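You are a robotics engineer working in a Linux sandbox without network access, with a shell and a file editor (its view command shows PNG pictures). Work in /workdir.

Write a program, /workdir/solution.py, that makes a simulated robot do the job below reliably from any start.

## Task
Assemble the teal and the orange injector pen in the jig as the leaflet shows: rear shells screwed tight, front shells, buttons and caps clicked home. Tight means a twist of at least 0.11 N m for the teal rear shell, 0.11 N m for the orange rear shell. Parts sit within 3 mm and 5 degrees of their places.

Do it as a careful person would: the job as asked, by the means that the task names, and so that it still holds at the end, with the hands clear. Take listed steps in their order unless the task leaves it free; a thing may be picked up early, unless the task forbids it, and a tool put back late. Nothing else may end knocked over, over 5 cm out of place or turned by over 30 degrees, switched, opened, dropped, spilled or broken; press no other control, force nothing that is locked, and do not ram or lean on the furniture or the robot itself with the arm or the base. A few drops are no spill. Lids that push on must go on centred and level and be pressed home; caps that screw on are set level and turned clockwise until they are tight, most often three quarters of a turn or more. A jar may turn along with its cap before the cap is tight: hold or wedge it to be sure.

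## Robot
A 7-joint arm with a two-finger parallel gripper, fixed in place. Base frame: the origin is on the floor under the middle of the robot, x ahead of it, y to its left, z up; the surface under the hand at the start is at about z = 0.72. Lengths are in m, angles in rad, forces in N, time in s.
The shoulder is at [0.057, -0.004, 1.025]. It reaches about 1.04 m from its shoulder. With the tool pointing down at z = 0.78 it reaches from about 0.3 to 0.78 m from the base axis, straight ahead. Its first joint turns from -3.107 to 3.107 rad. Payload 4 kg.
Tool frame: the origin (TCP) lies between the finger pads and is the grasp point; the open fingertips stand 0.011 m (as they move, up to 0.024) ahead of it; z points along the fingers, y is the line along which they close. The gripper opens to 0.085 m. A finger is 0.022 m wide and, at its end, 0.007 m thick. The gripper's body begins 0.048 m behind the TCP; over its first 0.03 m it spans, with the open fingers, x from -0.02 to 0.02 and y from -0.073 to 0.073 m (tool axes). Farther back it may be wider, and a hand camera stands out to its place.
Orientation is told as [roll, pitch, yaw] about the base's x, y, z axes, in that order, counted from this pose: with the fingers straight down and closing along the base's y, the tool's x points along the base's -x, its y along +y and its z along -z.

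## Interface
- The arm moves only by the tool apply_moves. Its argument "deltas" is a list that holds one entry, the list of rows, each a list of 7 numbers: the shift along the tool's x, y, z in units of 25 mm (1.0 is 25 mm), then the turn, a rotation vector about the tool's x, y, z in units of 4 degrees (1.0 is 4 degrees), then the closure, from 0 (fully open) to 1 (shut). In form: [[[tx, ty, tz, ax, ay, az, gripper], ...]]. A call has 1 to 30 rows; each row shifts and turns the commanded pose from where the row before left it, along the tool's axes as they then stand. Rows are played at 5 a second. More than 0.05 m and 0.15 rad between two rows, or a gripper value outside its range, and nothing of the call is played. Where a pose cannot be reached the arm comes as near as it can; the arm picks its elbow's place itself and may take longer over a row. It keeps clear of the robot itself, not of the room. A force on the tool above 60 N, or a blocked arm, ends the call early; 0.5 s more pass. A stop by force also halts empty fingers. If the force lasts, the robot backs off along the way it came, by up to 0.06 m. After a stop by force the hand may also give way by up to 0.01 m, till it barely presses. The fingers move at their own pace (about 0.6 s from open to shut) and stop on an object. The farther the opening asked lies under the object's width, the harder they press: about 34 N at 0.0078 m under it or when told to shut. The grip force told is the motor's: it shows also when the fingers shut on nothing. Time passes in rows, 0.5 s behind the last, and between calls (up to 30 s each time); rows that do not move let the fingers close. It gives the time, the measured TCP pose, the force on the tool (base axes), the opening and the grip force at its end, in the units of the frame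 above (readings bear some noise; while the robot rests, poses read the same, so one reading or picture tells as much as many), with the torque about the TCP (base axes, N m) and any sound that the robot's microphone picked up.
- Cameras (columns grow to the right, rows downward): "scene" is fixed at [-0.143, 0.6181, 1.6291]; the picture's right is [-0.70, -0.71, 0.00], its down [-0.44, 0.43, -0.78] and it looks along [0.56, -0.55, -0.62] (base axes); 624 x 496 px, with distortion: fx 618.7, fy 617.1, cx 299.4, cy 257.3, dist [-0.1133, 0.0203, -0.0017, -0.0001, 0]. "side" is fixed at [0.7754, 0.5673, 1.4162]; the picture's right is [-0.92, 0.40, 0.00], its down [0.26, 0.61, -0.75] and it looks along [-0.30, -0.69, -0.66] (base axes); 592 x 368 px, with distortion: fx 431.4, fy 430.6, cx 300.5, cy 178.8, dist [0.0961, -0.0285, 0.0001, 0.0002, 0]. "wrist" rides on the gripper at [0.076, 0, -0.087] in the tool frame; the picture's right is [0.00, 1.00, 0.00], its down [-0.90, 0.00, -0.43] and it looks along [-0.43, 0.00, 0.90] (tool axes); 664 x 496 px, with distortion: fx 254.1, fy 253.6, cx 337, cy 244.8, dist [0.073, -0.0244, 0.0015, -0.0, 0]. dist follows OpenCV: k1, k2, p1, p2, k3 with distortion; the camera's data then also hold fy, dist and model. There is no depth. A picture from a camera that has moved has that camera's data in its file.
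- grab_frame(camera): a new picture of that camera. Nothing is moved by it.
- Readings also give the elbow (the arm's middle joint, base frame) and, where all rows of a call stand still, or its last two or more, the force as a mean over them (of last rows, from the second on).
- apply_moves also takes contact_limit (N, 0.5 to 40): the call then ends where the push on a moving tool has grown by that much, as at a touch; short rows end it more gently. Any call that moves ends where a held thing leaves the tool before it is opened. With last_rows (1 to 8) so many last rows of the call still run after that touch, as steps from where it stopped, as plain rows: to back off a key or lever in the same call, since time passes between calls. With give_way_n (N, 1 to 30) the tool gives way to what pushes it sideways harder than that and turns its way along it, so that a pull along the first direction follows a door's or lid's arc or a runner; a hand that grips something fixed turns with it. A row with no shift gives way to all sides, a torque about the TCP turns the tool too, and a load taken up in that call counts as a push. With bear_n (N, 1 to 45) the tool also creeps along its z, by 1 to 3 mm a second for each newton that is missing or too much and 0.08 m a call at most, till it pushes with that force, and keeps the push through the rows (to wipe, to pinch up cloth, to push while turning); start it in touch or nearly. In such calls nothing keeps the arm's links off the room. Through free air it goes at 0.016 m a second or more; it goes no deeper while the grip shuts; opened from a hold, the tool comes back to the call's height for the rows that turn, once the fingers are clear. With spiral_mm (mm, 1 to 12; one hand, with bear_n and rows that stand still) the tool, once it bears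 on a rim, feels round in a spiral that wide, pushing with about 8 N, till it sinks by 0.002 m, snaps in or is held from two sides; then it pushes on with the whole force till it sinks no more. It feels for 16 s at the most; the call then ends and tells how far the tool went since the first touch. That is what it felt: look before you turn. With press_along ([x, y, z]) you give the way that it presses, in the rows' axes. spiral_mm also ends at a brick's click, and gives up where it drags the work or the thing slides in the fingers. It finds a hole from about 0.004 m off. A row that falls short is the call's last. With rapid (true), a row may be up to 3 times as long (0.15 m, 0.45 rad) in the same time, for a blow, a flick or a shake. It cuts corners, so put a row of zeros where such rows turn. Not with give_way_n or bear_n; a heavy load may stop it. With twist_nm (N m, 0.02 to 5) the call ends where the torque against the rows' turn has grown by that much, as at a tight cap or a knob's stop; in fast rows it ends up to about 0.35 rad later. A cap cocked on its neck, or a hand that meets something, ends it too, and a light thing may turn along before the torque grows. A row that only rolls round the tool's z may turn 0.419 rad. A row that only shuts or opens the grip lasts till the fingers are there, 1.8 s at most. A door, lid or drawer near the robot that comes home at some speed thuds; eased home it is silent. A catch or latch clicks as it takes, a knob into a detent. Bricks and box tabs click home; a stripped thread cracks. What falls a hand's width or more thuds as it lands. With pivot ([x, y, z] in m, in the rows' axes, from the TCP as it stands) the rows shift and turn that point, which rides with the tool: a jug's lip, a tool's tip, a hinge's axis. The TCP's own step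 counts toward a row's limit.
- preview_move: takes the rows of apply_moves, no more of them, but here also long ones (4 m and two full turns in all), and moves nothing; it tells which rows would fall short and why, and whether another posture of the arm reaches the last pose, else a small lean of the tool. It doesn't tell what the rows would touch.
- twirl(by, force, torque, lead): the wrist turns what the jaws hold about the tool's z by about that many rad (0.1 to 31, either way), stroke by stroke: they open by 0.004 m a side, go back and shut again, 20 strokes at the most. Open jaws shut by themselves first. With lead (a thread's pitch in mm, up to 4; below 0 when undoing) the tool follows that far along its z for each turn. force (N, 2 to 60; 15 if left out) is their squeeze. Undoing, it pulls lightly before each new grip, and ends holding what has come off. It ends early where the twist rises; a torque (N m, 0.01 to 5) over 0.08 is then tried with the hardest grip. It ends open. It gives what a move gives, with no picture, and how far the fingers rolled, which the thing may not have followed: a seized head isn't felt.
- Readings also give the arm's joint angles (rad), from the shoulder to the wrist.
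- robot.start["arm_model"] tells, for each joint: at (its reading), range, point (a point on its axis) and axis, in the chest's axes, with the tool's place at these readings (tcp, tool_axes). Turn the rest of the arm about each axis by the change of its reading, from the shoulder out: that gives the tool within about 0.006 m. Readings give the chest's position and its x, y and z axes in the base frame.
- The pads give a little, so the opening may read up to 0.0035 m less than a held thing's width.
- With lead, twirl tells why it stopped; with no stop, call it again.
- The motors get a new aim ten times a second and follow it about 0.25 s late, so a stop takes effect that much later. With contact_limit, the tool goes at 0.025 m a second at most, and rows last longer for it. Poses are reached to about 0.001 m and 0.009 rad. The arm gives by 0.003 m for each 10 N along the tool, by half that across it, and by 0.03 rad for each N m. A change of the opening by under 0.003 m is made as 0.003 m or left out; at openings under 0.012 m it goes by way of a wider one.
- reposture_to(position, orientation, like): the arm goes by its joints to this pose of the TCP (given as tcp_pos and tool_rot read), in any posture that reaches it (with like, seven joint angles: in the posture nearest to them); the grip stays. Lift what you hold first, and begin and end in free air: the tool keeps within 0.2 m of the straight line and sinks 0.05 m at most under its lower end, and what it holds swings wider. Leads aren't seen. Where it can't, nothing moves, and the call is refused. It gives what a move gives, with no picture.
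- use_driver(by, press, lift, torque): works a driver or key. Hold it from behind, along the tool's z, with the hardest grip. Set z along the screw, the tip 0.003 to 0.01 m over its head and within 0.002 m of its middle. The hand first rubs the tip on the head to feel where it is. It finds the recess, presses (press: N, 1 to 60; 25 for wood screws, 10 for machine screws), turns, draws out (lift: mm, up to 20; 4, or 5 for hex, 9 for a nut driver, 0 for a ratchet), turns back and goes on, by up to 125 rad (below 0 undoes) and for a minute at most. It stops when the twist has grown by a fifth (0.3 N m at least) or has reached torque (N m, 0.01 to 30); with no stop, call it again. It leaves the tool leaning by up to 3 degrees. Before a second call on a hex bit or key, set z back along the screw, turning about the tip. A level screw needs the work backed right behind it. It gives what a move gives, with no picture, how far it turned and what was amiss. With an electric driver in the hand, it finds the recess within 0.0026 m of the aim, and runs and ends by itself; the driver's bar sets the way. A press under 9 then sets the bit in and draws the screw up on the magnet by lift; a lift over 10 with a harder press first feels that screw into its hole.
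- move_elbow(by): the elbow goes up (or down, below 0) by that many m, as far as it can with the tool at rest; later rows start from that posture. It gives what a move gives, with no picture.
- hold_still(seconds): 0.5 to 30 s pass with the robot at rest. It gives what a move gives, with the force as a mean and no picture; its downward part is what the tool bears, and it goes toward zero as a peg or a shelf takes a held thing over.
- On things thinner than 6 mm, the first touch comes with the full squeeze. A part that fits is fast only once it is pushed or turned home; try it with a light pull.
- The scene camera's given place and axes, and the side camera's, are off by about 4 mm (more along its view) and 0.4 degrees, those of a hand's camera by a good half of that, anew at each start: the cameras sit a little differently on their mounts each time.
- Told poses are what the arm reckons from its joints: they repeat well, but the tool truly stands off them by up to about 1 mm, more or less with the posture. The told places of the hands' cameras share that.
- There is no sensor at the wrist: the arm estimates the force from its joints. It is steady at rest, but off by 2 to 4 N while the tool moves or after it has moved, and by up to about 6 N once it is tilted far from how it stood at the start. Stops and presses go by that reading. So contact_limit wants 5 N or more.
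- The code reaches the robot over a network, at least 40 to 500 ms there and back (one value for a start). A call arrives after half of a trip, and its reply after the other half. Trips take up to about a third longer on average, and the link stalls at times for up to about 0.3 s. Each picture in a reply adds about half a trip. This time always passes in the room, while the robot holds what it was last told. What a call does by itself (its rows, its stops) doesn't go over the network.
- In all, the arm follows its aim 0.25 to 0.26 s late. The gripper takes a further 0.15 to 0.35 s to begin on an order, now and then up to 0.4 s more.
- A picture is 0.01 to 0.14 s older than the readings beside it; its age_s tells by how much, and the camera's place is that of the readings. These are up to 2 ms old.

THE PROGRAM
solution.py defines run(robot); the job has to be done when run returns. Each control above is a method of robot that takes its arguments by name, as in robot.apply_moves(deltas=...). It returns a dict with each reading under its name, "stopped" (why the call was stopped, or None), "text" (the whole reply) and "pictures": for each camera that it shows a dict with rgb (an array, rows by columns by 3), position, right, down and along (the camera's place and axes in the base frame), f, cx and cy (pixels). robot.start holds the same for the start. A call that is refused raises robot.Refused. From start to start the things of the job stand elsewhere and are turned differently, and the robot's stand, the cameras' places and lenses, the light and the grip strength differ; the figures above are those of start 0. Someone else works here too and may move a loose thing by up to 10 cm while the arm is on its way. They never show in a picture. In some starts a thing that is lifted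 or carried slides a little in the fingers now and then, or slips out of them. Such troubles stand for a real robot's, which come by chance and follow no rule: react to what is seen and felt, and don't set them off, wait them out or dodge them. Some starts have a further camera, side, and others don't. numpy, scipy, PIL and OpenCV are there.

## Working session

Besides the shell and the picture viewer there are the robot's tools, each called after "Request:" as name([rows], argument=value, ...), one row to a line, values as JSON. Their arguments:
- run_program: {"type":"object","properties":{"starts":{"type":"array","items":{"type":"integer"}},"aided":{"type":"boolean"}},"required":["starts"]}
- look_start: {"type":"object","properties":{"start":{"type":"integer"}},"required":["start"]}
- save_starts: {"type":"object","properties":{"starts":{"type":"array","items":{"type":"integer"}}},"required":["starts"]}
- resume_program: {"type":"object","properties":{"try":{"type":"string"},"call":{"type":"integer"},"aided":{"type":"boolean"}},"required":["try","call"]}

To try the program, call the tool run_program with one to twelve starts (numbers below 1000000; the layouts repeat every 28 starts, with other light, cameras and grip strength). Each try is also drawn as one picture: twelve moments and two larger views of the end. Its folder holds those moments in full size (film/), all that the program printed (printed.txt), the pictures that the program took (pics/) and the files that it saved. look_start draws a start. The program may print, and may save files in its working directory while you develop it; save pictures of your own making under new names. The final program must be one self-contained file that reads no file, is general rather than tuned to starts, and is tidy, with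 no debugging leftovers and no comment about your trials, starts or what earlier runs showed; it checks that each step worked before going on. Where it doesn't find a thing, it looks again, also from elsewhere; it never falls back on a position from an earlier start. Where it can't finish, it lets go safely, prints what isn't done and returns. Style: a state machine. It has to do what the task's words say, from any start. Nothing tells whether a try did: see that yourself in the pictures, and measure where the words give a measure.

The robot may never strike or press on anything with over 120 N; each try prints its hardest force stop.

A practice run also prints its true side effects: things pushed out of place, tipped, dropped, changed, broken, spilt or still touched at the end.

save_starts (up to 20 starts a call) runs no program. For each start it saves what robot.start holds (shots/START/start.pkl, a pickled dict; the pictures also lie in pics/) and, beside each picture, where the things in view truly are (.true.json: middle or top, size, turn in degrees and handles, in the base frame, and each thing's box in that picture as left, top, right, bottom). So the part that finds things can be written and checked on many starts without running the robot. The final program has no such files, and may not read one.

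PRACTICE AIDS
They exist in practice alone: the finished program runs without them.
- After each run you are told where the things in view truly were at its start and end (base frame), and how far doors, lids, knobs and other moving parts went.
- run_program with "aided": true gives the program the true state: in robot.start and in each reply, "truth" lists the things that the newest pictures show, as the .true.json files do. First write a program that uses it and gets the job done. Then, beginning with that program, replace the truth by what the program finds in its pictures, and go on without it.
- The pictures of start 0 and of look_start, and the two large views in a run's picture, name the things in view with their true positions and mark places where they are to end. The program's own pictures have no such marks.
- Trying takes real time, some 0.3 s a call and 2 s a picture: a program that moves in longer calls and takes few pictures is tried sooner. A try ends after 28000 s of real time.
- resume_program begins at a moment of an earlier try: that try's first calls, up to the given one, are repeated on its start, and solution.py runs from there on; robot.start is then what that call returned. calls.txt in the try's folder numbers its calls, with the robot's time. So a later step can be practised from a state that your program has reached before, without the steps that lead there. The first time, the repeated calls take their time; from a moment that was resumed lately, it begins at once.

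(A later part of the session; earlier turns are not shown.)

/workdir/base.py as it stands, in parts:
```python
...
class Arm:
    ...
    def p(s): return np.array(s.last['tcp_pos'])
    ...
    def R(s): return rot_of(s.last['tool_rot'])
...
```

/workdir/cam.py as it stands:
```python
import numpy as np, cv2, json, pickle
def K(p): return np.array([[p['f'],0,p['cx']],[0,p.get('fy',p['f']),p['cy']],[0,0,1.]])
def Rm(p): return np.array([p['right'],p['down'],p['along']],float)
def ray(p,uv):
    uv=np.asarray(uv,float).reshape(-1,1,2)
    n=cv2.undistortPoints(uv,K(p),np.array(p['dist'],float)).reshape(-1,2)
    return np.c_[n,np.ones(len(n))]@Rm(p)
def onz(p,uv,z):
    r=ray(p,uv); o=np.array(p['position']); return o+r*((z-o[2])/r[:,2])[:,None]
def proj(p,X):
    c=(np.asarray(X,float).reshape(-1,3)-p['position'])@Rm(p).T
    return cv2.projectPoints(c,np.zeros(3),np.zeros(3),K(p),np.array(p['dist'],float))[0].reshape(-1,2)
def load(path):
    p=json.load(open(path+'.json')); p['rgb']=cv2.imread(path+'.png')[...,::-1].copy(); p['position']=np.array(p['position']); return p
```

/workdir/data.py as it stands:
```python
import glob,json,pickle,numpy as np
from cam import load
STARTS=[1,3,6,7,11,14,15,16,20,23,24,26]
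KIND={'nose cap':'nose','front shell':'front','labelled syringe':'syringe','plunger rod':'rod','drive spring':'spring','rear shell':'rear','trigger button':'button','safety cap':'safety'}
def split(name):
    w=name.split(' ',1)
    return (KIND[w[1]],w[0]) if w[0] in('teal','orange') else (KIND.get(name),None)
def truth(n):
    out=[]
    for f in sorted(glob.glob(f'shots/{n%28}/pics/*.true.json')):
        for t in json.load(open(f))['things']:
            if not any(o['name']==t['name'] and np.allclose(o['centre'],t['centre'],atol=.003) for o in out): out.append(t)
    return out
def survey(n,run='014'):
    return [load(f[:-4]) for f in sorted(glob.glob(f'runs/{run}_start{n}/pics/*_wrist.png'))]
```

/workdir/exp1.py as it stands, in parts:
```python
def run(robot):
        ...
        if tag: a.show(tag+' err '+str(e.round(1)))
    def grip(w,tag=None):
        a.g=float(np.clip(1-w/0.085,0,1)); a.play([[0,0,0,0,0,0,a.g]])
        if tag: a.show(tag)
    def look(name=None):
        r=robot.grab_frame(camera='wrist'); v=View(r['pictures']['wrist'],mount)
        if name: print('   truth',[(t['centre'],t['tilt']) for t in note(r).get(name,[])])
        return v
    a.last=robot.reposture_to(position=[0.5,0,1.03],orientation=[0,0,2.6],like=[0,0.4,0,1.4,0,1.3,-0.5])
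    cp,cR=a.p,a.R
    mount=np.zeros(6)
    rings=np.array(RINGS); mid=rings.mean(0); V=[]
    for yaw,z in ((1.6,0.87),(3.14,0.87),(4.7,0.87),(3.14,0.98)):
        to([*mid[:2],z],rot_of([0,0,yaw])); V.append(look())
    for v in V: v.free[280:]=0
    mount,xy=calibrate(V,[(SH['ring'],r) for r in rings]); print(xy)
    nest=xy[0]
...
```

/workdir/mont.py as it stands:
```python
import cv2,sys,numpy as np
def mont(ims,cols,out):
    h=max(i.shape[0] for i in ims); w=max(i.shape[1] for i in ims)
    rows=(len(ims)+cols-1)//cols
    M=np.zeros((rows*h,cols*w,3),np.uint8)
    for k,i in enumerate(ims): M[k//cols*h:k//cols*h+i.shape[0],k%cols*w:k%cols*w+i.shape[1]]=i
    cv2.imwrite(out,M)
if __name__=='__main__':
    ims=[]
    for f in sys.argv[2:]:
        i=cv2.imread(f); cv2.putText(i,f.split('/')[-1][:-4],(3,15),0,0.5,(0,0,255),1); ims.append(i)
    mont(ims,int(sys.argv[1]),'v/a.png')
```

```bash
mkdir -p /workdir/src && cd /workdir/src && cat > 1_shapes.py <<'E'
"""Assembles the teal and the orange injector pen in the jig, in the order of the leaflet.

Everything is found with the hand camera: the parts are solids of revolution that are matched by colour
and then fitted to the edges in the pictures. Grasps and paths are planned over a height map of the
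table. The job itself is the state machine in class Job, at the end of the file.
"""
from dataclasses import dataclass, replace
from functools import lru_cache

import cv2
import numpy as np
from scipy.spatial.transform import Rotation

MM = 1e-3
UP = np.array([0.0, 0.0, 1.0])
TABLE = 0.72
PLATE = TABLE + 12 * MM                     # top of the trays and of the jig
AREA = np.array([[0.2, -0.7], [1.05, 0.7]])  # corners of the region that is searched and mapped
COLOURS = ("teal", "orange")


# ---------------------------------------------------------------- geometry

def unit(v):
    return v / np.maximum(np.linalg.norm(v, axis=-1, keepdims=True), 1e-12)


def turn(rotvec):
    return Rotation.from_rotvec(rotvec).as_matrix()


def across(axis):
    """Two unit vectors at right angles to an axis and to each other."""
    u = unit(np.cross(axis, [1.0, 0, 0] if abs(axis[0]) < 0.8 else [0, 1.0, 0]))
    return u, np.cross(axis, u)


def level(angle):
    return np.stack([np.cos(angle), np.sin(angle), np.zeros_like(angle)], -1)


def ramp(x, zero, one):
    return np.clip((x - zero) / (one - zero), 0, 1)


def disc(radius):
    k = np.arange(-int(radius), int(radius) + 1)
    return (np.hypot(k[:, None], k) <= radius).astype(np.uint8)


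def grid(cell):
    """Middles of the cells that cover AREA, as an array of x by y by 2."""
    x, y = (np.arange(lo + cell / 2, hi, cell) for lo, hi in AREA.T)
    return np.stack(np.meshgrid(x, y, indexing="ij"), -1)


def at_height(xy, z):
    return np.concatenate([xy, np.broadcast_to(z, xy.shape[:-1])[..., None]], -1)


def pierce(origins, ways, bands):
    """Where rays enter and leave cylinders (rows of base, axis, length, radius), in units of their ways."""
    base, axis, length, radius = bands[:, :3], bands[:, 3:6], bands[:, 6], bands[:, 7]
    h = origins @ axis.T - (base * axis).sum(1)
    dh = ways @ axis.T
    dh = np.where(abs(dh) < 1e-9, 1e-9, dh)
    a = (ways * ways).sum(1)[:, None] - dh * dh + 1e-12
    b = (origins * ways).sum(1)[:, None] - ways @ base.T - h * dh
    c = (origins * origins).sum(1)[:, None] - 2 * origins @ base.T + (base * base).sum(1) - h * h - radius ** 2
    square = b * b - a * c
    root = np.sqrt(np.maximum(square, 0))
    ends = -h / dh, (length - h) / dh
    enter = np.maximum((-b - root) / a, np.minimum(*ends))
    leave = np.minimum((-b + root) / a, np.maximum(*ends))
    return np.where((square > 0) & (leave > enter), enter, np.inf), leave


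# ---------------------------------------------------------------- the things on the table

class Shape:
    """A solid of revolution: bands of (top, radius, look) from the bottom up, and its rims (height, radius), in mm."""

    def __init__(self, bands, rims, hole=0.0):
        self.tops = np.array([band[0] for band in bands]) * MM
        self.bottoms = np.r_[0, self.tops[:-1]]
        self.radii = np.array([band[1] for band in bands]) * MM
        self.looks = [band[2] for band in bands]
        self.rims = np.array(rims).reshape(-1, 2) * MM
        self.hole = hole * MM
        self.length, self.radius = self.tops[-1], self.radii.max()


SHAPES = {
    "nose cap": Shape([(32, 14.55, "hue")], [(0.4, 14.55), (31.6, 14.55), (31.6, 11.2)]),
    "front shell": Shape(
        [(28, 11.1, "pale"), (34, 14.6, "pale"), (56, 14.6, "hue"), (62, 14.6, "pale"), (70, 11.1, "pale")],
        [(0.4, 11.1), (28, 14.6), (34, 14.6), (56, 14.6), (62, 14.6), (69.3, 11.1), (69.3, 7.55)]),
    "syringe": Shape(
        [(18, 4.5, "pale"), (40, 7.1, None), (78, 7.35, "hue"), (80, 7.1, None), (82, 10.3, None)],
        [(0.3, 4.5), (40, 7.35), (81, 10.3)]),
    "plunger rod": Shape(
        [(24.5, 5.1, "pale"), (33.5, 8.9, "pale"), (58, 5.1, "pale")],
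        [(0.6, 5.1), (24.7, 8.9), (33.3, 8.9), (57.4, 5.1)]),
    "spring": Shape([(34, 7.3, "wire")], [(0.7, 7.3), (33.3, 7.3)]),
    "rear shell": Shape(
        [(22, 14.55, "pale"), (68, 14.55, "hue"), (76, 14.55, "pale"), (84, 7.9, "pale")],
        [(0.3, 14.55), (22, 14.55), (68, 14.55), (76, 14.55), (83.8, 7.9)]),
    "trigger button": Shape([(15, 10.5, "hue"), (16, 9.6, "hue")], [(0.2, 10.5), (15, 10.5)]),
    "safety cap": Shape([(3, 14.7, "pale"), (21, 14.7, "hue"), (22, 12.8, "hue")], [(0.2, 14.7), (22, 12.8)]),
    "nest": Shape([(16, 19.85, "hue")], [(0, 19.85), (15.7, 19.85), (15.7, 15)], hole=15),
}


@dataclass(eq=False)
class Thing:
    """A part, a nest or a post of a tray. Its axis runs from its base (the end that belongs below) to its top."""
    kind: str
    colour: str
    base: np.ndarray
    axis: np.ndarray

    def __str__(self):
        return f"{self.colour} {self.kind}" if self.colour else self.kind

    @property
    def shape(self):
        return SHAPES[self.kind]

    @property
    def centre(self):
        return self.base + self.axis * self.shape.length / 2

    @property
    def bands(self):
        s = self.shape
        return np.c_[self.base + s.bottoms[:, None] * self.axis, np.tile(self.axis, (len(s.tops), 1)),
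                     s.tops - s.bottoms, s.radii]

    def shift(self, twist):
        """Moves the thing by a shift and a turn about its centre."""
        centre = self.centre + twist[:3]
        self.axis = turn(twist[3:]) @ self.axis
        self.base = centre - self.axis * self.shape.length / 2

    def skin(self, gap, margin=0.0):
        """Points on circles about the axis, along the whole length."""
        s, (u, v) = self.shape, across(self.axis)
        points = []
        for bottom, top, radius in zip(s.bottoms, s.tops, s.radii + margin):
            h = np.linspace(bottom, top, int((top - bottom) / gap) + 2)[:, None, None]
            t = np.linspace(0, 2 * np.pi, max(8, int(2 * np.pi * radius / gap)), endpoint=False)[:, None]
            points.append((self.base + h * self.axis + radius * (np.cos(t) * u + np.sin(t) * v)).reshape(-1, 3))
        return np.concatenate(points)

    def outline(self, eye, gap=1.5 * MM):
        """Points on the rims and on the contour as seen from a place, with their tangents."""
        s, (u, v) = self.shape, across(self.axis)
        points, tangents = [], []
        for h, radius in s.rims:
            t = np.linspace(0, 2 * np.pi, int(2 * np.pi * radius / gap), endpoint=False)[:, None]
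            points.append(self.base + h * self.axis + radius * (np.cos(t) * u + np.sin(t) * v))
            tangents.append(np.cos(t) * v - np.sin(t) * u)
        out = eye - self.base
        out -= (out @ self.axis) * self.axis
        side = np.cross(self.axis, unit(out))
        for bottom, top, radius in zip(s.bottoms, s.tops, s.radii):
            cos = radius / max(np.linalg.norm(out), 1e-9)
            h = np.arange(bottom + gap / 2, top, gap)[:, None]
            for sign in (1, -1) if cos < 0.75 else ():
                points.append(self.base + h * self.axis + radius * (cos * unit(out) + sign * np.sqrt(1 - cos ** 2) * side))
                tangents.append(np.tile(self.axis, (len(h), 1)))
        return np.concatenate(points), np.concatenate(tangents)


@dataclass(eq=False)
class Plate:
    """A tray or the jig: a rectangle that stands 12 mm above the table."""
    middle: np.ndarray
    heading: float
    half: np.ndarray

    def local(self, xy):
        return (xy - self.middle) @ turn(UP * self.heading)[:2, :2]

    def place(self, local):
        return local @ turn(UP * self.heading)[:2, :2].T + self.middle

    def outside(self, xy):
        """How far points lie outside the rim; below 0 on the plate."""
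        return (abs(self.local(xy)) - self.half).max(-1)


# ---------------------------------------------------------------- the hand

def fingertip(opening):
    """How far the fingertips stand ahead of the TCP."""
    return np.sqrt(57.5 ** 2 - (opening / MM / 2 - 5.7) ** 2) * MM - 33 * MM


def hand_boxes(opening):
    """The hand as boxes (lowest corner, highest corner) in the tool frame; the last four lie behind the camera."""
    y, tip = opening / MM / 2, fingertip(opening) / MM
    finger = np.array([[(-11, y, tip - 37.5), (11, y + 8, tip)],
                       [(-14, y + 8, tip - 45), (14, y + 17, tip - 32)],
                       [(-20, y + 1, tip - 60), (20, y + 32, tip - 39)],
                       [(-20, y, -95), (20, max(y + 32, 65), tip - 57)]])
    other = finger * (1, -1, 1)
    body = np.array([[(-20, -y, -95), (20, y, -61)],
                     [(-58, -40, -120), (40, 40, -84)],
                     [(40, -16, -120), (98, 16, -81)],
                     [(-42, -48, -165), (80, 48, -135)],
                     [(-46, -50, -330), (46, 50, -120)]])
    return np.sort(np.concatenate([finger, other, body]), 1) * MM
E
cat > 2_vision.py <<'E'


# ---------------------------------------------------------------- pictures

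def sample(image, pixels):
    """The image's values at pixels (column, row) of any array shape; 0 outside the picture."""
    flat = pixels.reshape(-1, 2).astype(np.float32)
    padded = np.concatenate([flat, np.zeros((1024 - len(flat) % 1024, 2), np.float32)]).reshape(-1, 1024, 2)
    values = cv2.remap(image, padded, None, cv2.INTER_LINEAR).reshape(-1, *image.shape[2:])
    return values[:len(flat)].reshape(pixels.shape[:-1] + image.shape[2:])


@lru_cache(4)
def pixel_rays(size, lens):
    """The way that each pixel looks, in the camera's axes."""
    pixels = np.stack(np.meshgrid(np.arange(size[1]), np.arange(size[0])), -1).reshape(-1, 1, 2).astype(float)
    matrix = np.array([[lens[0], 0, lens[2]], [0, lens[1], lens[3]], [0, 0, 1]])
    flat = cv2.undistortPoints(pixels, matrix, np.array(lens[4:])).reshape(*size, 2)
    return at_height(flat, 1.0).astype(np.float32)


class View:
    """A picture of the hand camera, with maps of what each pixel looks like."""

    def __init__(self, picture, tcp, tool, opening, mount):
        self.told_eye = np.array(picture["position"], float)
        self.told_axes = np.array([picture["right"], picture["down"], picture["along"]], float)
        self.lens = (picture["f"], picture.get("fy", picture["f"]), picture["cx"], picture["cy"],
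                     *picture.get("dist", [0.0] * 5))
        self.remount(mount)
        self.image = cv2.GaussianBlur(np.asarray(picture["rgb"], np.float32), (0, 0), 0.6)
        self.rays = pixel_rays(self.image.shape[:2], self.lens)
        self.clear = self.beside_hand(tcp, tool, opening)
        self.classify()

    def remount(self, mount):
        """Corrects the told place of the camera by a shift and a turn in its own axes."""
        self.eye = self.told_eye + mount[:3] @ self.told_axes
        self.axes = turn(-mount[3:]) @ self.told_axes

    def project(self, points):
        fx, fy, cx, cy, k1, k2, p1, p2, k3 = self.lens
        seen = (points - self.eye) @ self.axes.T
        depth = np.maximum(seen[..., 2], 1e-3)
        x, y = np.clip(seen[..., 0] / depth, -1.6, 1.6), np.clip(seen[..., 1] / depth, -1.25, 1.25)
        r2 = x * x + y * y
        q = np.minimum(r2, 2.7)
        k = 1 + q * (k1 + q * (k2 + q * k3))
        return np.stack([(x * k + 2 * p1 * x * y + p2 * (r2 + 2 * x * x)) * fx + cx,
                         (y * k + 2 * p2 * x * y + p1 * (r2 + 2 * y * y)) * fy + cy], -1)

    def beside_hand(self, tcp, tool, opening):
        """1 at the pixels that the hand does not hide."""
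        ways = self.rays[::2, ::2] @ (self.axes @ tool).astype(np.float32) + np.float32(1e-7)
        eye = (self.eye - tcp) @ tool
        hidden = np.zeros(ways.shape[:2], bool)
        for box in hand_boxes(opening)[:-3]:
            a, b = ((corner - eye).astype(np.float32) / ways for corner in box)
            hidden |= np.maximum(np.minimum(a, b).max(-1), 0) < np.maximum(a, b).min(-1)
        clear = cv2.resize(np.float32(~hidden), self.image.shape[1::-1], interpolation=cv2.INTER_NEAREST)
        return cv2.erode(clear, disc(2.5), borderValue=0)

    def classify(self):
        """Tells colours by how they differ from the green of the table, which takes out light and colour cast."""
        red, green, blue = np.moveaxis(self.image + 3, -1, 0)
        greenish = (abs(red / green - 0.75) < 0.13) & (abs(blue / green - 0.86) < 0.13) & (green > 70) & (self.clear > 0)
        table = np.median(self.image[greenish], 0) + 3 if greenish.sum() > 500 else np.array([130, 165, 145])
        self.light = np.float32(green / table[1])
        warmth = np.float32(np.log(red / green * table[1] / table[0]))
        blueness = np.float32(np.log(blue / green * table[1] / table[2]))
        self.looks = {
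            "teal": ramp(warmth, -0.15, -0.35),
            "orange": ramp(warmth - 0.5 * blueness, 0.4, 0.7),
            "table": ramp(np.hypot(warmth, blueness), 0.11, 0.06) * ramp(self.light, 0.35, 0.5),
        }
        self.looks["grey"] = ramp(warmth, 0.04, 0.11) * (1 - self.looks["orange"])
        detail = abs(self.light - cv2.GaussianBlur(self.light, (0, 0), 1.5))
        self.grain = cv2.GaussianBlur(detail, (0, 0), 1.2)

    def ground(self, z):
        """Where each pixel's ray meets a level plane."""
        ways = self.rays @ self.axes.astype(np.float32)
        return self.eye[:2] + ways[..., :2] * ((z - self.eye[2]) / np.minimum(ways[..., 2], -1e-3))[..., None]

    def know_plates(self, plates):
        """Tells grey and white things from the trays and the jig behind them."""
        ground, pale = self.ground(PLATE), self.looks["grey"] * ramp(self.light, 0.3, 0.45)
        self.bare = self.looks["table"].copy()
        for plate in plates:
            outside = plate.outside(ground)
            on = (outside < 0) & (self.clear > 0) & (self.looks["grey"] > 0.5)
            if on.sum() > 50:
                shade = np.median(self.light[on])
                unlike = ramp(self.light / shade, *((0.85, 0.7) if shade > 0.7 else (1.25, 1.6)))
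                pale = np.where(outside < 1.5 * MM, self.looks["grey"] * unlike, pale)
                self.bare = np.where(on, 1 - unlike, self.bare)
        self.looks["pale"] = np.float32(pale)
        self.looks["wire"] = np.float32(ramp(cv2.GaussianBlur(self.looks["pale"], (0, 0), 1.0), 0.1, 0.6)
                                        * ramp(self.grain, 0.01, 0.03))

    def without(self, things, margin=0.7 * MM):
        """1 at the pixels that neither the hand nor one of the things takes up."""
        free = self.clear.copy()
        for thing in things:
            if (thing.centre - self.eye) @ self.axes[2] < 0.03:
                continue
            u, v = across(thing.axis)
            t = np.linspace(0, 2 * np.pi, 16, endpoint=False)[:, None]
            for band in thing.bands:
                ring = band[:3] + (band[7] + margin) * (np.cos(t) * u + np.sin(t) * v)
                pixels = self.project(np.concatenate([ring, ring + band[6] * thing.axis]))
                if thing.shape.hole:
                    for loop in (pixels[:16], (pixels[:16] + pixels[16:]) / 2, pixels[16:]):
                        cv2.polylines(free, [np.int32(loop.round())], True, 0, 4)
                else:
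                    cv2.fillConvexPoly(free, cv2.convexHull(np.int32(pixels.round())), 0)
        return free


def mosaic(views, values, xy, z):
    """The mean over the views of one map each, at places on a level plane."""
    total = weight = 0
    for view, value in zip(views, values):
        pixels = view.project(at_height(xy, z))
        near = sample(view.clear, pixels) / ((xy - view.eye[:2]) ** 2).sum(-1).clip(0.03) ** 2
        total, weight = total + near * sample(value, pixels), weight + near
    return np.float32(total / (weight + 1))


# ---------------------------------------------------------------- matching by colour

SLANTS = 36     # directions of view, from along a thing's axis to against it, that have a stencil each


@lru_cache(None)
def stencils(kind, count=48):
    """For each slant, points that cover the thing's picture and as many around it, with the look they stand for.

    The points are given as (toward the camera, sideways, along the axis) from the thing's centre."""
    shape = SHAPES[kind]
    bands = Thing(kind, None, -UP * shape.length / 2, UP).bands
    is_hue = np.array([look == "hue" for look in shape.looks])
    known = np.array([look is not None for look in shape.looks])
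    points, hues, weights = [], [], []
    for slant in np.linspace(0, np.pi, SLANTS + 1):
        eye = 0.25 * np.array([np.sin(slant), 0, np.cos(slant)])
        u, v = np.meshgrid(np.arange(-56, 57) * MM, np.arange(-26, 27) * MM)
        ways = (u[..., None] * np.cross(unit(eye), (0, 1, 0)) + v[..., None] * (0, 1, 0) - eye).reshape(-1, 3)
        enter, _ = pierce(np.tile(eye, (len(ways), 1)), ways, bands)
        band, depth = enter.argmin(1), enter.min(1)
        hit = np.isfinite(depth)
        gap, label = cv2.distanceTransformWithLabels(np.uint8(~hit).reshape(u.shape), cv2.DIST_L2, 5,
                                                     labelType=cv2.DIST_LABEL_PIXEL)
        nearest = np.flatnonzero(hit)[label.ravel() - 1]
        spots = eye + ways * depth[nearest, None]
        solid = np.hypot(spots[:, 0], spots[:, 1]) >= shape.hole
        inside = np.flatnonzero(hit & known[band] & solid)
        around = np.flatnonzero((gap.ravel() > 1.5) & (gap.ravel() < 4.5) & known[band[nearest]])
        share = len(inside) / max((hit & solid).sum(), 1)
        inside, around = (x if len(x) else np.zeros(1, int) for x in (inside, around))
        order = np.random.default_rng(0).permutation
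        chosen = np.r_[np.resize(order(inside), count), np.resize(order(around), count)]
        points.append(spots[chosen])
        hues.append(is_hue[band[nearest[chosen]]])
        weights.append(min(1.0, 2 * share))
    return np.float32(points), np.array(hues), np.array(weights)


def likeness(kind, colour, centres, axes, views, frees):
    """How well a thing at each of many poses explains the pictures (1 at best), and how many views' worth saw it."""
    points, hues, weights = stencils(kind)
    half = points.shape[1] // 2
    plain = "wire" if "wire" in SHAPES[kind].looks else "pale"
    sums, seen = np.zeros((len(centres), 2)), np.zeros((len(centres), 2))
    for view, free in zip(views, frees):
        pixels = view.project(centres)
        index = np.flatnonzero((abs(pixels / view.clear.shape[::-1] - 0.5) < 0.5).all(1))
        if not len(index):
            continue
        axis, to_eye = axes[index], view.eye - centres[index]
        cos = (unit(to_eye) * axis).sum(1)
        out = unit(unit(to_eye) - cos[:, None] * axis)
        slant = np.round(np.arccos(cos.clip(-1, 1)) / np.pi * SLANTS).astype(int)
        frame = np.float32(np.stack([out, np.cross(axis, out), axis], 1))
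        pixels = view.project(points[slant] @ frame + centres[index, None])
        maps = sample(cv2.merge([view.looks[plain], view.looks[colour or plain], free]), pixels)
        weight = maps[..., 2] * (weights[slant] * ramp(np.linalg.norm(to_eye, axis=1), 0.6, 0.35))[:, None]
        value = np.where(hues[slant], maps[..., 1], maps[..., 0])
        sums[index] += (weight * value).reshape(-1, 2, half).mean(2)
        seen[index] += weight.reshape(-1, 2, half).mean(2)
    return sums[:, 0] / (seen[:, 0] + 0.1) - sums[:, 1] / (seen[:, 1] + 0.02), seen[:, 0]


# ---------------------------------------------------------------- fitting to edges

def edge_points(view, thing, others):
    """The points of a thing's outline that a view can show, with their tangents."""
    points, tangents = thing.outline(view.eye)
    keep = sample(view.clear, view.project(points)) > 0.99
    points, tangents = points[keep], tangents[keep]
    if len(points):
        bands = np.concatenate([t.bands for t in [thing, *others] if t is thing or not t.shape.hole])
        bands[:, :3] += 0.15 * MM * bands[:, 3:6]
        bands[:, 6:] -= (0.3 * MM, 0.2 * MM)
        enter, leave = pierce(points, view.eye - points, bands)
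        keep = ~((enter < 1) & (leave > 0)).any(1)
        points, tangents = points[keep], tangents[keep]
    return points, tangents


def edges_near(view, points, tangents, reach):
    """For outline points: how their pixels move with them across the outline, and the offsets and strengths of edges."""
    pixels = view.project(points)
    slopes = np.stack([view.project(points + 1e-5 * way) - pixels for way in np.eye(3)], -1) / 1e-5
    along = np.einsum("nij,nj->ni", slopes, tangents)
    normal = unit(along[:, ::-1] * (-1, 1))
    steps = np.arange(-reach - 1.5, reach + 1.51, 0.5)
    profile = sample(view.image, pixels[:, None] + steps[:, None] * normal[:, None])
    change = np.linalg.norm(profile[:, 4:] - profile[:, :-4], axis=2)
    a, b, c = change[:, :-2], change[:, 1:-1], change[:, 2:]
    offsets = steps[3:-3] + 0.25 * (a - c) / np.minimum(a - 2 * b + c, -1e-6)
    peak = (b > a) & (b >= c)
    size = np.minimum(np.linalg.norm(along, axis=1) * MM, 1.5)
    return np.einsum("nij,ni->nj", slopes, normal), offsets * peak, peak * b * b / (b * b + 20.0 ** 2), size


def fit(loose, views, others=(), mount=None, blurs=(3, 2, 1.3, 0.9, 0.6, 0.5)):
    """Moves things till their outlines lie on the edges in the pictures, and gives the share that does, for each.

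    loose holds (thing, moves): the rows of moves are the twists that the thing may make, each as long as is
    likely. A mount that is passed in is corrected along with them."""
    ends = np.cumsum([0 if mount is None else 6] + [len(moves) for _, moves in loose])
    spread = np.array([3 * MM] * 3 + [0.005] * 3)
    state = np.zeros(ends[-1])
    if mount is not None:
        state[:6] = mount / spread
    everything = [thing for thing, _ in loose] + list(others)
    for blur in blurs:
        rows, found, owners = [], [], []
        for view in views:
            for i, (thing, moves) in enumerate(loose):
                near = [t for t in everything if t is not thing and np.linalg.norm(t.centre - thing.centre) < 0.15]
                points, tangents = edge_points(view, thing, near)
                if not len(points):
                    continue
                pull, *edges = edges_near(view, points, tangents, np.ceil(2.5 * blur))
                row = np.zeros((len(points), len(state)))
                row[:, ends[i]:ends[i + 1]] = np.c_[pull, np.cross(points - thing.centre, pull)] @ moves.T
                if mount is not None:
                    row[:, :6] = -np.c_[pull @ view.axes.T, np.cross(points - view.eye, pull) @ view.axes.T] * spread
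                rows.append(row)
                found.append(edges)
                owners.append(np.full(len(points), i))
        if not rows:
            return np.zeros(len(loose))
        rows, owners = np.concatenate(rows), np.concatenate(owners)
        offsets, strengths, sizes = (np.concatenate(column) for column in zip(*found))
        step = np.zeros(len(state))
        for _ in range(8):
            votes = strengths * np.exp(-0.5 * ((offsets - (rows @ step)[:, None]) / blur) ** 2)
            support = votes.sum(1)
            aim = (votes * offsets).sum(1) / (support + 1e-9)
            weighted = rows.T * (sizes * support / (support + 0.3) / (4 * blur ** 2 + 1))
            step = np.linalg.solve(weighted @ rows + np.eye(len(state)), weighted @ aim - state)
        state += step
        for i, (thing, moves) in enumerate(loose):
            thing.shift(step[ends[i]:ends[i + 1]] @ moves)
        if mount is not None:
            mount[:] = state[:6] * spread
            for view in views:
                view.remount(mount)
    return np.bincount(owners, sizes * support.clip(0, 1), len(loose)) / (np.bincount(owners, sizes, len(loose)) + 3)


def twists(shifts=(), turns=()):
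    """Moves for fit, from shifts and turns."""
    return np.array([np.r_[s, 0, 0, 0] for s in shifts] + [np.r_[0, 0, 0, t] for t in turns]).reshape(-1, 6)


SLIDING = twists(4 * MM * np.eye(3)[:2])
E
cd /workdir && cat > dev.py <<'E'
import glob,time,sys
for f in sorted(glob.glob('/workdir/src/*.py')): exec(compile(open(f).read(),f,'exec'))
from data import *
from mont import mont
def tool_of(p):
    y=np.array(p['right']); z=unit(-0.429*np.array(p['down'])+0.9033*np.array(p['along'])); R=np.c_[np.cross(y,z),y,z]
    return np.array(p['position'])-R@[0.076,0,-0.087],R
def view_of(p,opening=0.085,mount=np.zeros(6)): return View(p,*tool_of(p),opening,mount)
NAME={'nose':'nose cap','front':'front shell','syringe':'syringe','rod':'plunger rod','spring':'spring','rear':'rear shell','button':'trigger button','safety':'safety cap'}
def true_things(T):
    out=[]
    for t in T:
        k,c=split(t['name'])
        if k is None: continue
        th=Thing(NAME[k],c,np.zeros(3),UP.copy()); th.base=np.array(t['centre'])-UP*th.shape.length/2; th.tilt=t['tilt']; th.yaw=t['yaw']; out.append(th)
    return out
def bgr(v): return np.clip(v.image[...,::-1],0,255).astype(np.uint8).copy()
def draw(v,things,s=1,im=None):
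    im=cv2.resize(bgr(v),None,fx=s,fy=s,interpolation=cv2.INTER_CUBIC) if im is None else im
    for t in things:
        P,_=edge_points(v,t,[])
        for x,y in (v.project(P)+0.5)*s-0.5: cv2.circle(im,(int(round(x)),int(round(y))),0,(255,0,255),-1)
    return im
E
cat > t6.py <<'E'
from dev import *
ims=[]
for f,w in [('runs/014_start16/pics/025_wrist',0.085),('runs/009_start2/pics/049_wrist',0.029),('runs/009_start2/pics/097_wrist',0.0102)]:
    t=time.time(); v=view_of(load(f),w); print(time.time()-t)
    im=bgr(v); im[v.clear<0.5]=im[v.clear<0.5]//2+np.uint8([100,0,0]); ims.append(im)
    ims.append(np.uint8(255*np.stack([v.looks['teal']+v.looks['grey']*.5,v.looks['table']*.5+v.looks['grey']*.5,v.looks['orange']+v.looks['grey']*.5],-1).clip(0,1)))
    ims.append(np.uint8(255*np.stack([ramp(v.grain,0,0.06)]*3,-1)))
mont(ims,3,'v/a.png')
E
python3 t6.py
```

```text
0.1784355640411377
0.10197901725769043
0.11916089057922363
```

View /workdir/v/a.png

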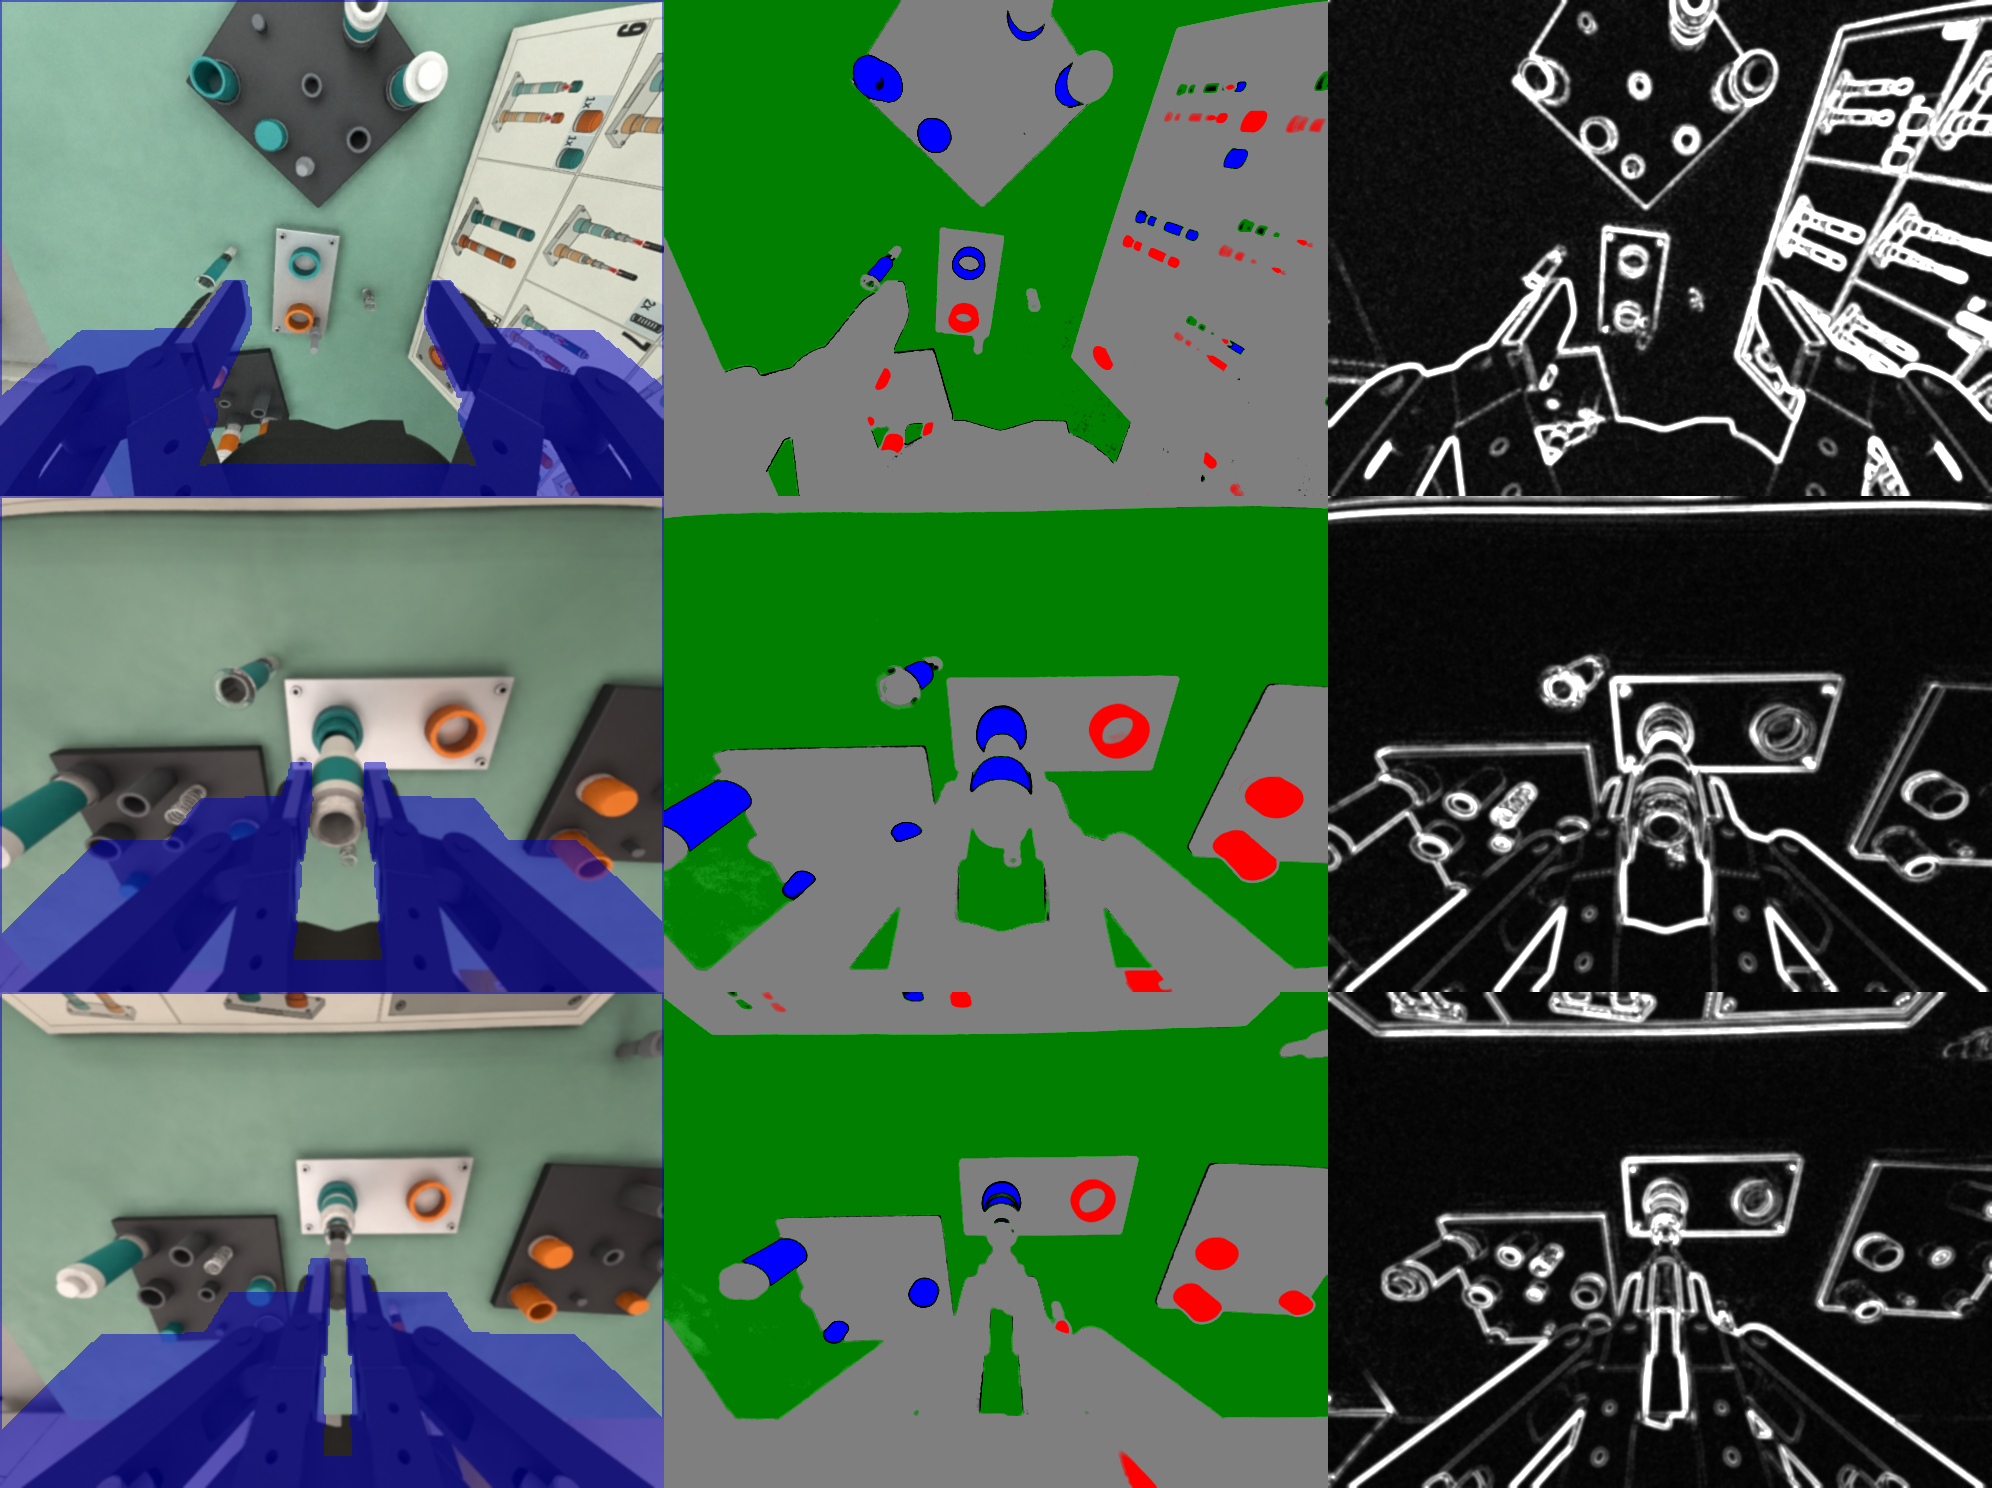

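```bash
cd /workdir && python3 - <<'E'
import re
s=open('src/1_shapes.py').read()
s=s.replace("""    finger = np.array([[(-11, y, tip - 37.5), (11, y + 8, tip)],
                       [(-14, y + 8, tip - 45), (14, y + 17, tip - 32)],""","""    finger = np.array([[(-11, y, tip - 37.5), (11, y + 8, tip)],
                       [(-11, y + 8, tip - 37.5), (11, y + 12.5, tip - 7)],
                       [(-14, y + 8, tip - 45), (14, y + 17, tip - 32)],""")
s=s.replace("[(-20, -y, -95), (20, y, -61)]","[(-20, -30, -95), (20, 30, -50)]").replace("the last four lie","the last four lie")
open('src/1_shapes.py','w').write(s)
s=open('src/2_vision.py').read()
s=s.replace("hand_boxes(opening)[:-3]","hand_boxes(opening)[:-4]")
open('src/2_vision.py','w').write(s)
E
cat > src/3_scene.py <<'E'


# ---------------------------------------------------------------- the table and what is on it

TRAY_HALF = np.array([85, 73]) * MM
JIG_HALF = np.array([85, 40]) * MM
NEST_GAP = 90 * MM


def find_trays(views):
    """The two dark rectangles on the table."""
    cell = 2 * MM
    xy = grid(cell)
    dark = mosaic(views, [view.looks["grey"] * ramp(view.light, 0.7, 0.55) for view in views], xy, PLATE)
    table = mosaic(views, [view.looks["table"] for view in views], xy, PLATE)
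    size = int(np.hypot(*dark.shape))
    best = []
    for heading in np.arange(0, np.pi, 0.02):
        spin = turn(UP * heading)[1::-1, 1::-1]
        to_grid = np.c_[spin, np.array(dark.shape[::-1]) / 2 - spin @ (size / 2, size / 2)]
        inner, outer = (tuple(int(n) for n in np.round(2 * (TRAY_HALF[::-1] + more) / cell)) for more in (0, 8 * MM))
        d, t = (cv2.warpAffine(m, to_grid, (size, size), flags=cv2.INTER_LINEAR | cv2.WARP_INVERSE_MAP)
                for m in (dark, table))
        rim = cv2.boxFilter(t, -1, outer, normalize=False) - cv2.boxFilter(t, -1, inner, normalize=False)
        score = cv2.blur(d - 2 * t, inner) + 0.5 * rim / (np.prod(outer) - np.prod(inner))
        for _ in range(2):
            _, top, _, at = cv2.minMaxLoc(score)
            best.append((top, Plate(AREA[0] + ((to_grid @ (*at, 1))[::-1] + 0.5) * cell, heading, TRAY_HALF)))
            cv2.circle(score, at, int(0.14 / cell), -1, -1)
    trays = []
    for top, tray in sorted(best, key=lambda b: -b[0]):
        if top > 0.8 and all(np.linalg.norm(tray.middle - other.middle) > 0.14 for other in trays):
            trays.append(tray); tray.top = top
    return trays[:2]
E
cat > t6.py <<'E'
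from dev import *
ims=[]
for n in STARTS:
    V=[view_of(p) for p in survey(n)[1:]]; t=time.time(); T=find_trays(V); print(n,round(time.time()-t,1),[(t.middle.round(3),round(np.degrees(t.heading)),round(t.top,2)) for t in T])
    TT=true_things(truth(n))
    for tr in T:
        loc={t.kind:tr.local(t.base[:2]) for t in TT if tr.outside(t.base[:2])<0 and t.kind not in('syringe','spring','plunger rod')}
        if loc.get('nose cap',[0,0])[1]>0: tr.heading+=np.pi
        print('    ',{t.kind[:5]:(tr.local(t.base[:2])*1e3).round().tolist() for t in TT if tr.outside(t.base[:2])<0})
        g=np.stack(np.meshgrid(np.arange(-.1,.1,.0007),np.arange(-.1,.1,.0007)),-1)
        xy=tr.place(g); ims.append(np.uint8(np.clip(np.stack([mosaic(V,[v.image[...,c].copy() for v in V],xy,PLATE) for c in (2,1,0)],-1)*1.3,0,255)))
mont(ims,6,'v/a.png')
E
python3 t6.py
```

```text
1 4.1 [(array([ 0.635, -0.246]), 165, 1.11), (array([0.576, 0.115]), 13, 1.07)]
     {'nose ': [58.0, -48.0], 'trigg': [60.0, 72.0], 'safet': [-3.0, -47.0]}
     {'nose ': [-62.0, -47.0], 'front': [2.0, 72.0], 'rear ': [64.0, 71.0], 'trigg': [-61.0, 72.0], 'safet': [1.0, -48.0]}
3 4.3 [(array([ 0.692, -0.162]), 85, 1.12), (array([0.712, 0.244]), 171, 1.09)]
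     {'nose ': [-60.0, -45.0], 'front': [60.0, 18.0], 'trigg': [61.0, -44.0], 'safet': [-60.0, 17.0]}
     {'nose ': [-58.0, -44.0], 'safet': [4.0, -44.0]}
6 4.2 [(array([0.632, 0.197]), 180, 1.11), (array([ 0.608, -0.216]), 8, 1.11)]
     {'nose ': [-59.0, -47.0], 'trigg': [-59.0, 73.0], 'safet': [3.0, -47.0]}
     {'nose ': [59.0, -46.0], 'trigg': [76.0, 59.0], 'safet': [-3.0, -46.0]}
7 3.8 [(array([ 0.689, -0.221]), 2, 1.1), (array([0.611, 0.187]), 160, 1.09)]
     {'nose ': [63.0, -45.0], 'safet': [1.0, -45.0]}
     {'nose ': [-60.0, -47.0], 'sprin': [76.0, -10.0], 'front': [4.0, 72.0], 'rear ': [66.0, 70.0], 'safet': [2.0, -48.0]}
11 4.5 [(array([ 0.683, -0.191]), 16, 1.11), (array([0.601, 0.211]), 123, 1.11)]
     {'nose ': [59.0, -44.0], 'trigg': [73.0, 57.0], 'safet': [-2.0, -45.0]}
     {'front': [59.0, 11.0], 'rear ': [58.0, -51.0], 'safet': [-61.0, 11.0]}
14 4.3 [(array([ 0.544, -0.418]), 76, 1.08), (array([0.566, 0.106]), 69, 1.08)]
     {'syrin': [21.0, 60.0], 'front': [-60.0, 18.0], 'rear ': [-62.0, -43.0], 'safet': [61.0, 16.0]}
     {'plung': [10.0, -67.0], 'front': [59.0, 14.0], 'rear ': [59.0, -48.0], 'safet': [-60.0, 15.0]}
15 4.6 [(array([0.532, 0.183]), 0, 1.09), (array([ 0.606, -0.246]), 175, 1.07)]
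     {'nose ': [-63.0, -47.0], 'front': [-1.0, 73.0], 'safet': [-1.0, -47.0]}
     {'nose ': [61.0, -44.0], 'trigg': [69.0, 58.0], 'safet': [-2.0, -44.0]}
16 4.4 [(array([0.609, 0.171]), 142, 1.04), (array([ 0.534, -0.282]), 105, 1.03)]
     {'nose ': [-63.0, -47.0], 'plung': [42.0, -40.0], 'safet': [-1.0, -47.0]}
     {'front': [-61.0, 18.0], 'rear ': [-62.0, -44.0], 'safet': [59.0, 16.0]}
20 4.2 [(array([0.588, 0.403]), 91, 1.1), (array([ 0.619, -0.078]), 36, 1.08)]
     {'nose ': [59.0, -45.0], 'front': [-61.0, 16.0], 'trigg': [-52.0, -30.0], 'safet': [59.0, 17.0]}
     {'nose ': [61.0, -47.0], 'trigg': [61.0, 73.0], 'safet': [-1.0, -47.0]}
23 4.5 [(array([ 0.658, -0.291]), 157, 1.11), (array([0.708, 0.159]), 0, 1.08)]
     {'nose ': [59.0, -48.0], 'front': [-4.0, 72.0], 'rear ': [-66.0, 71.0], 'trigg': [58.0, 72.0], 'safet': [-3.0, -48.0]}
     {'nose ': [-59.0, -46.0], 'front': [4.0, 73.0], 'rear ': [66.0, 73.0], 'safet': [3.0, -47.0]}
24 4.4 [(array([ 0.686, -0.15 ]), 105, 1.1), (array([0.716, 0.322]), 173, 1.09)]
     {'front': [-60.0, 14.0], 'rear ': [-61.0, -48.0], 'safet': [60.0, 13.0]}
     {'nose ': [-61.0, -44.0], 'rear ': [67.0, 72.0], 'safet': [1.0, -46.0]}
26 4.2 [(array([0.529, 0.329]), 101, 1.11), (array([ 0.544, -0.143]), 102, 1.11)]
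     {'nose ': [60.0, -50.0], 'front': [-59.0, 14.0], 'trigg': [-60.0, -48.0], 'safet': [61.0, 12.0]}
     {'front': [-59.0, 15.0], 'rear ': [-59.0, -47.0], 'trigg': [-42.0, 72.0], 'safet': [62.0, 15.0]}
```

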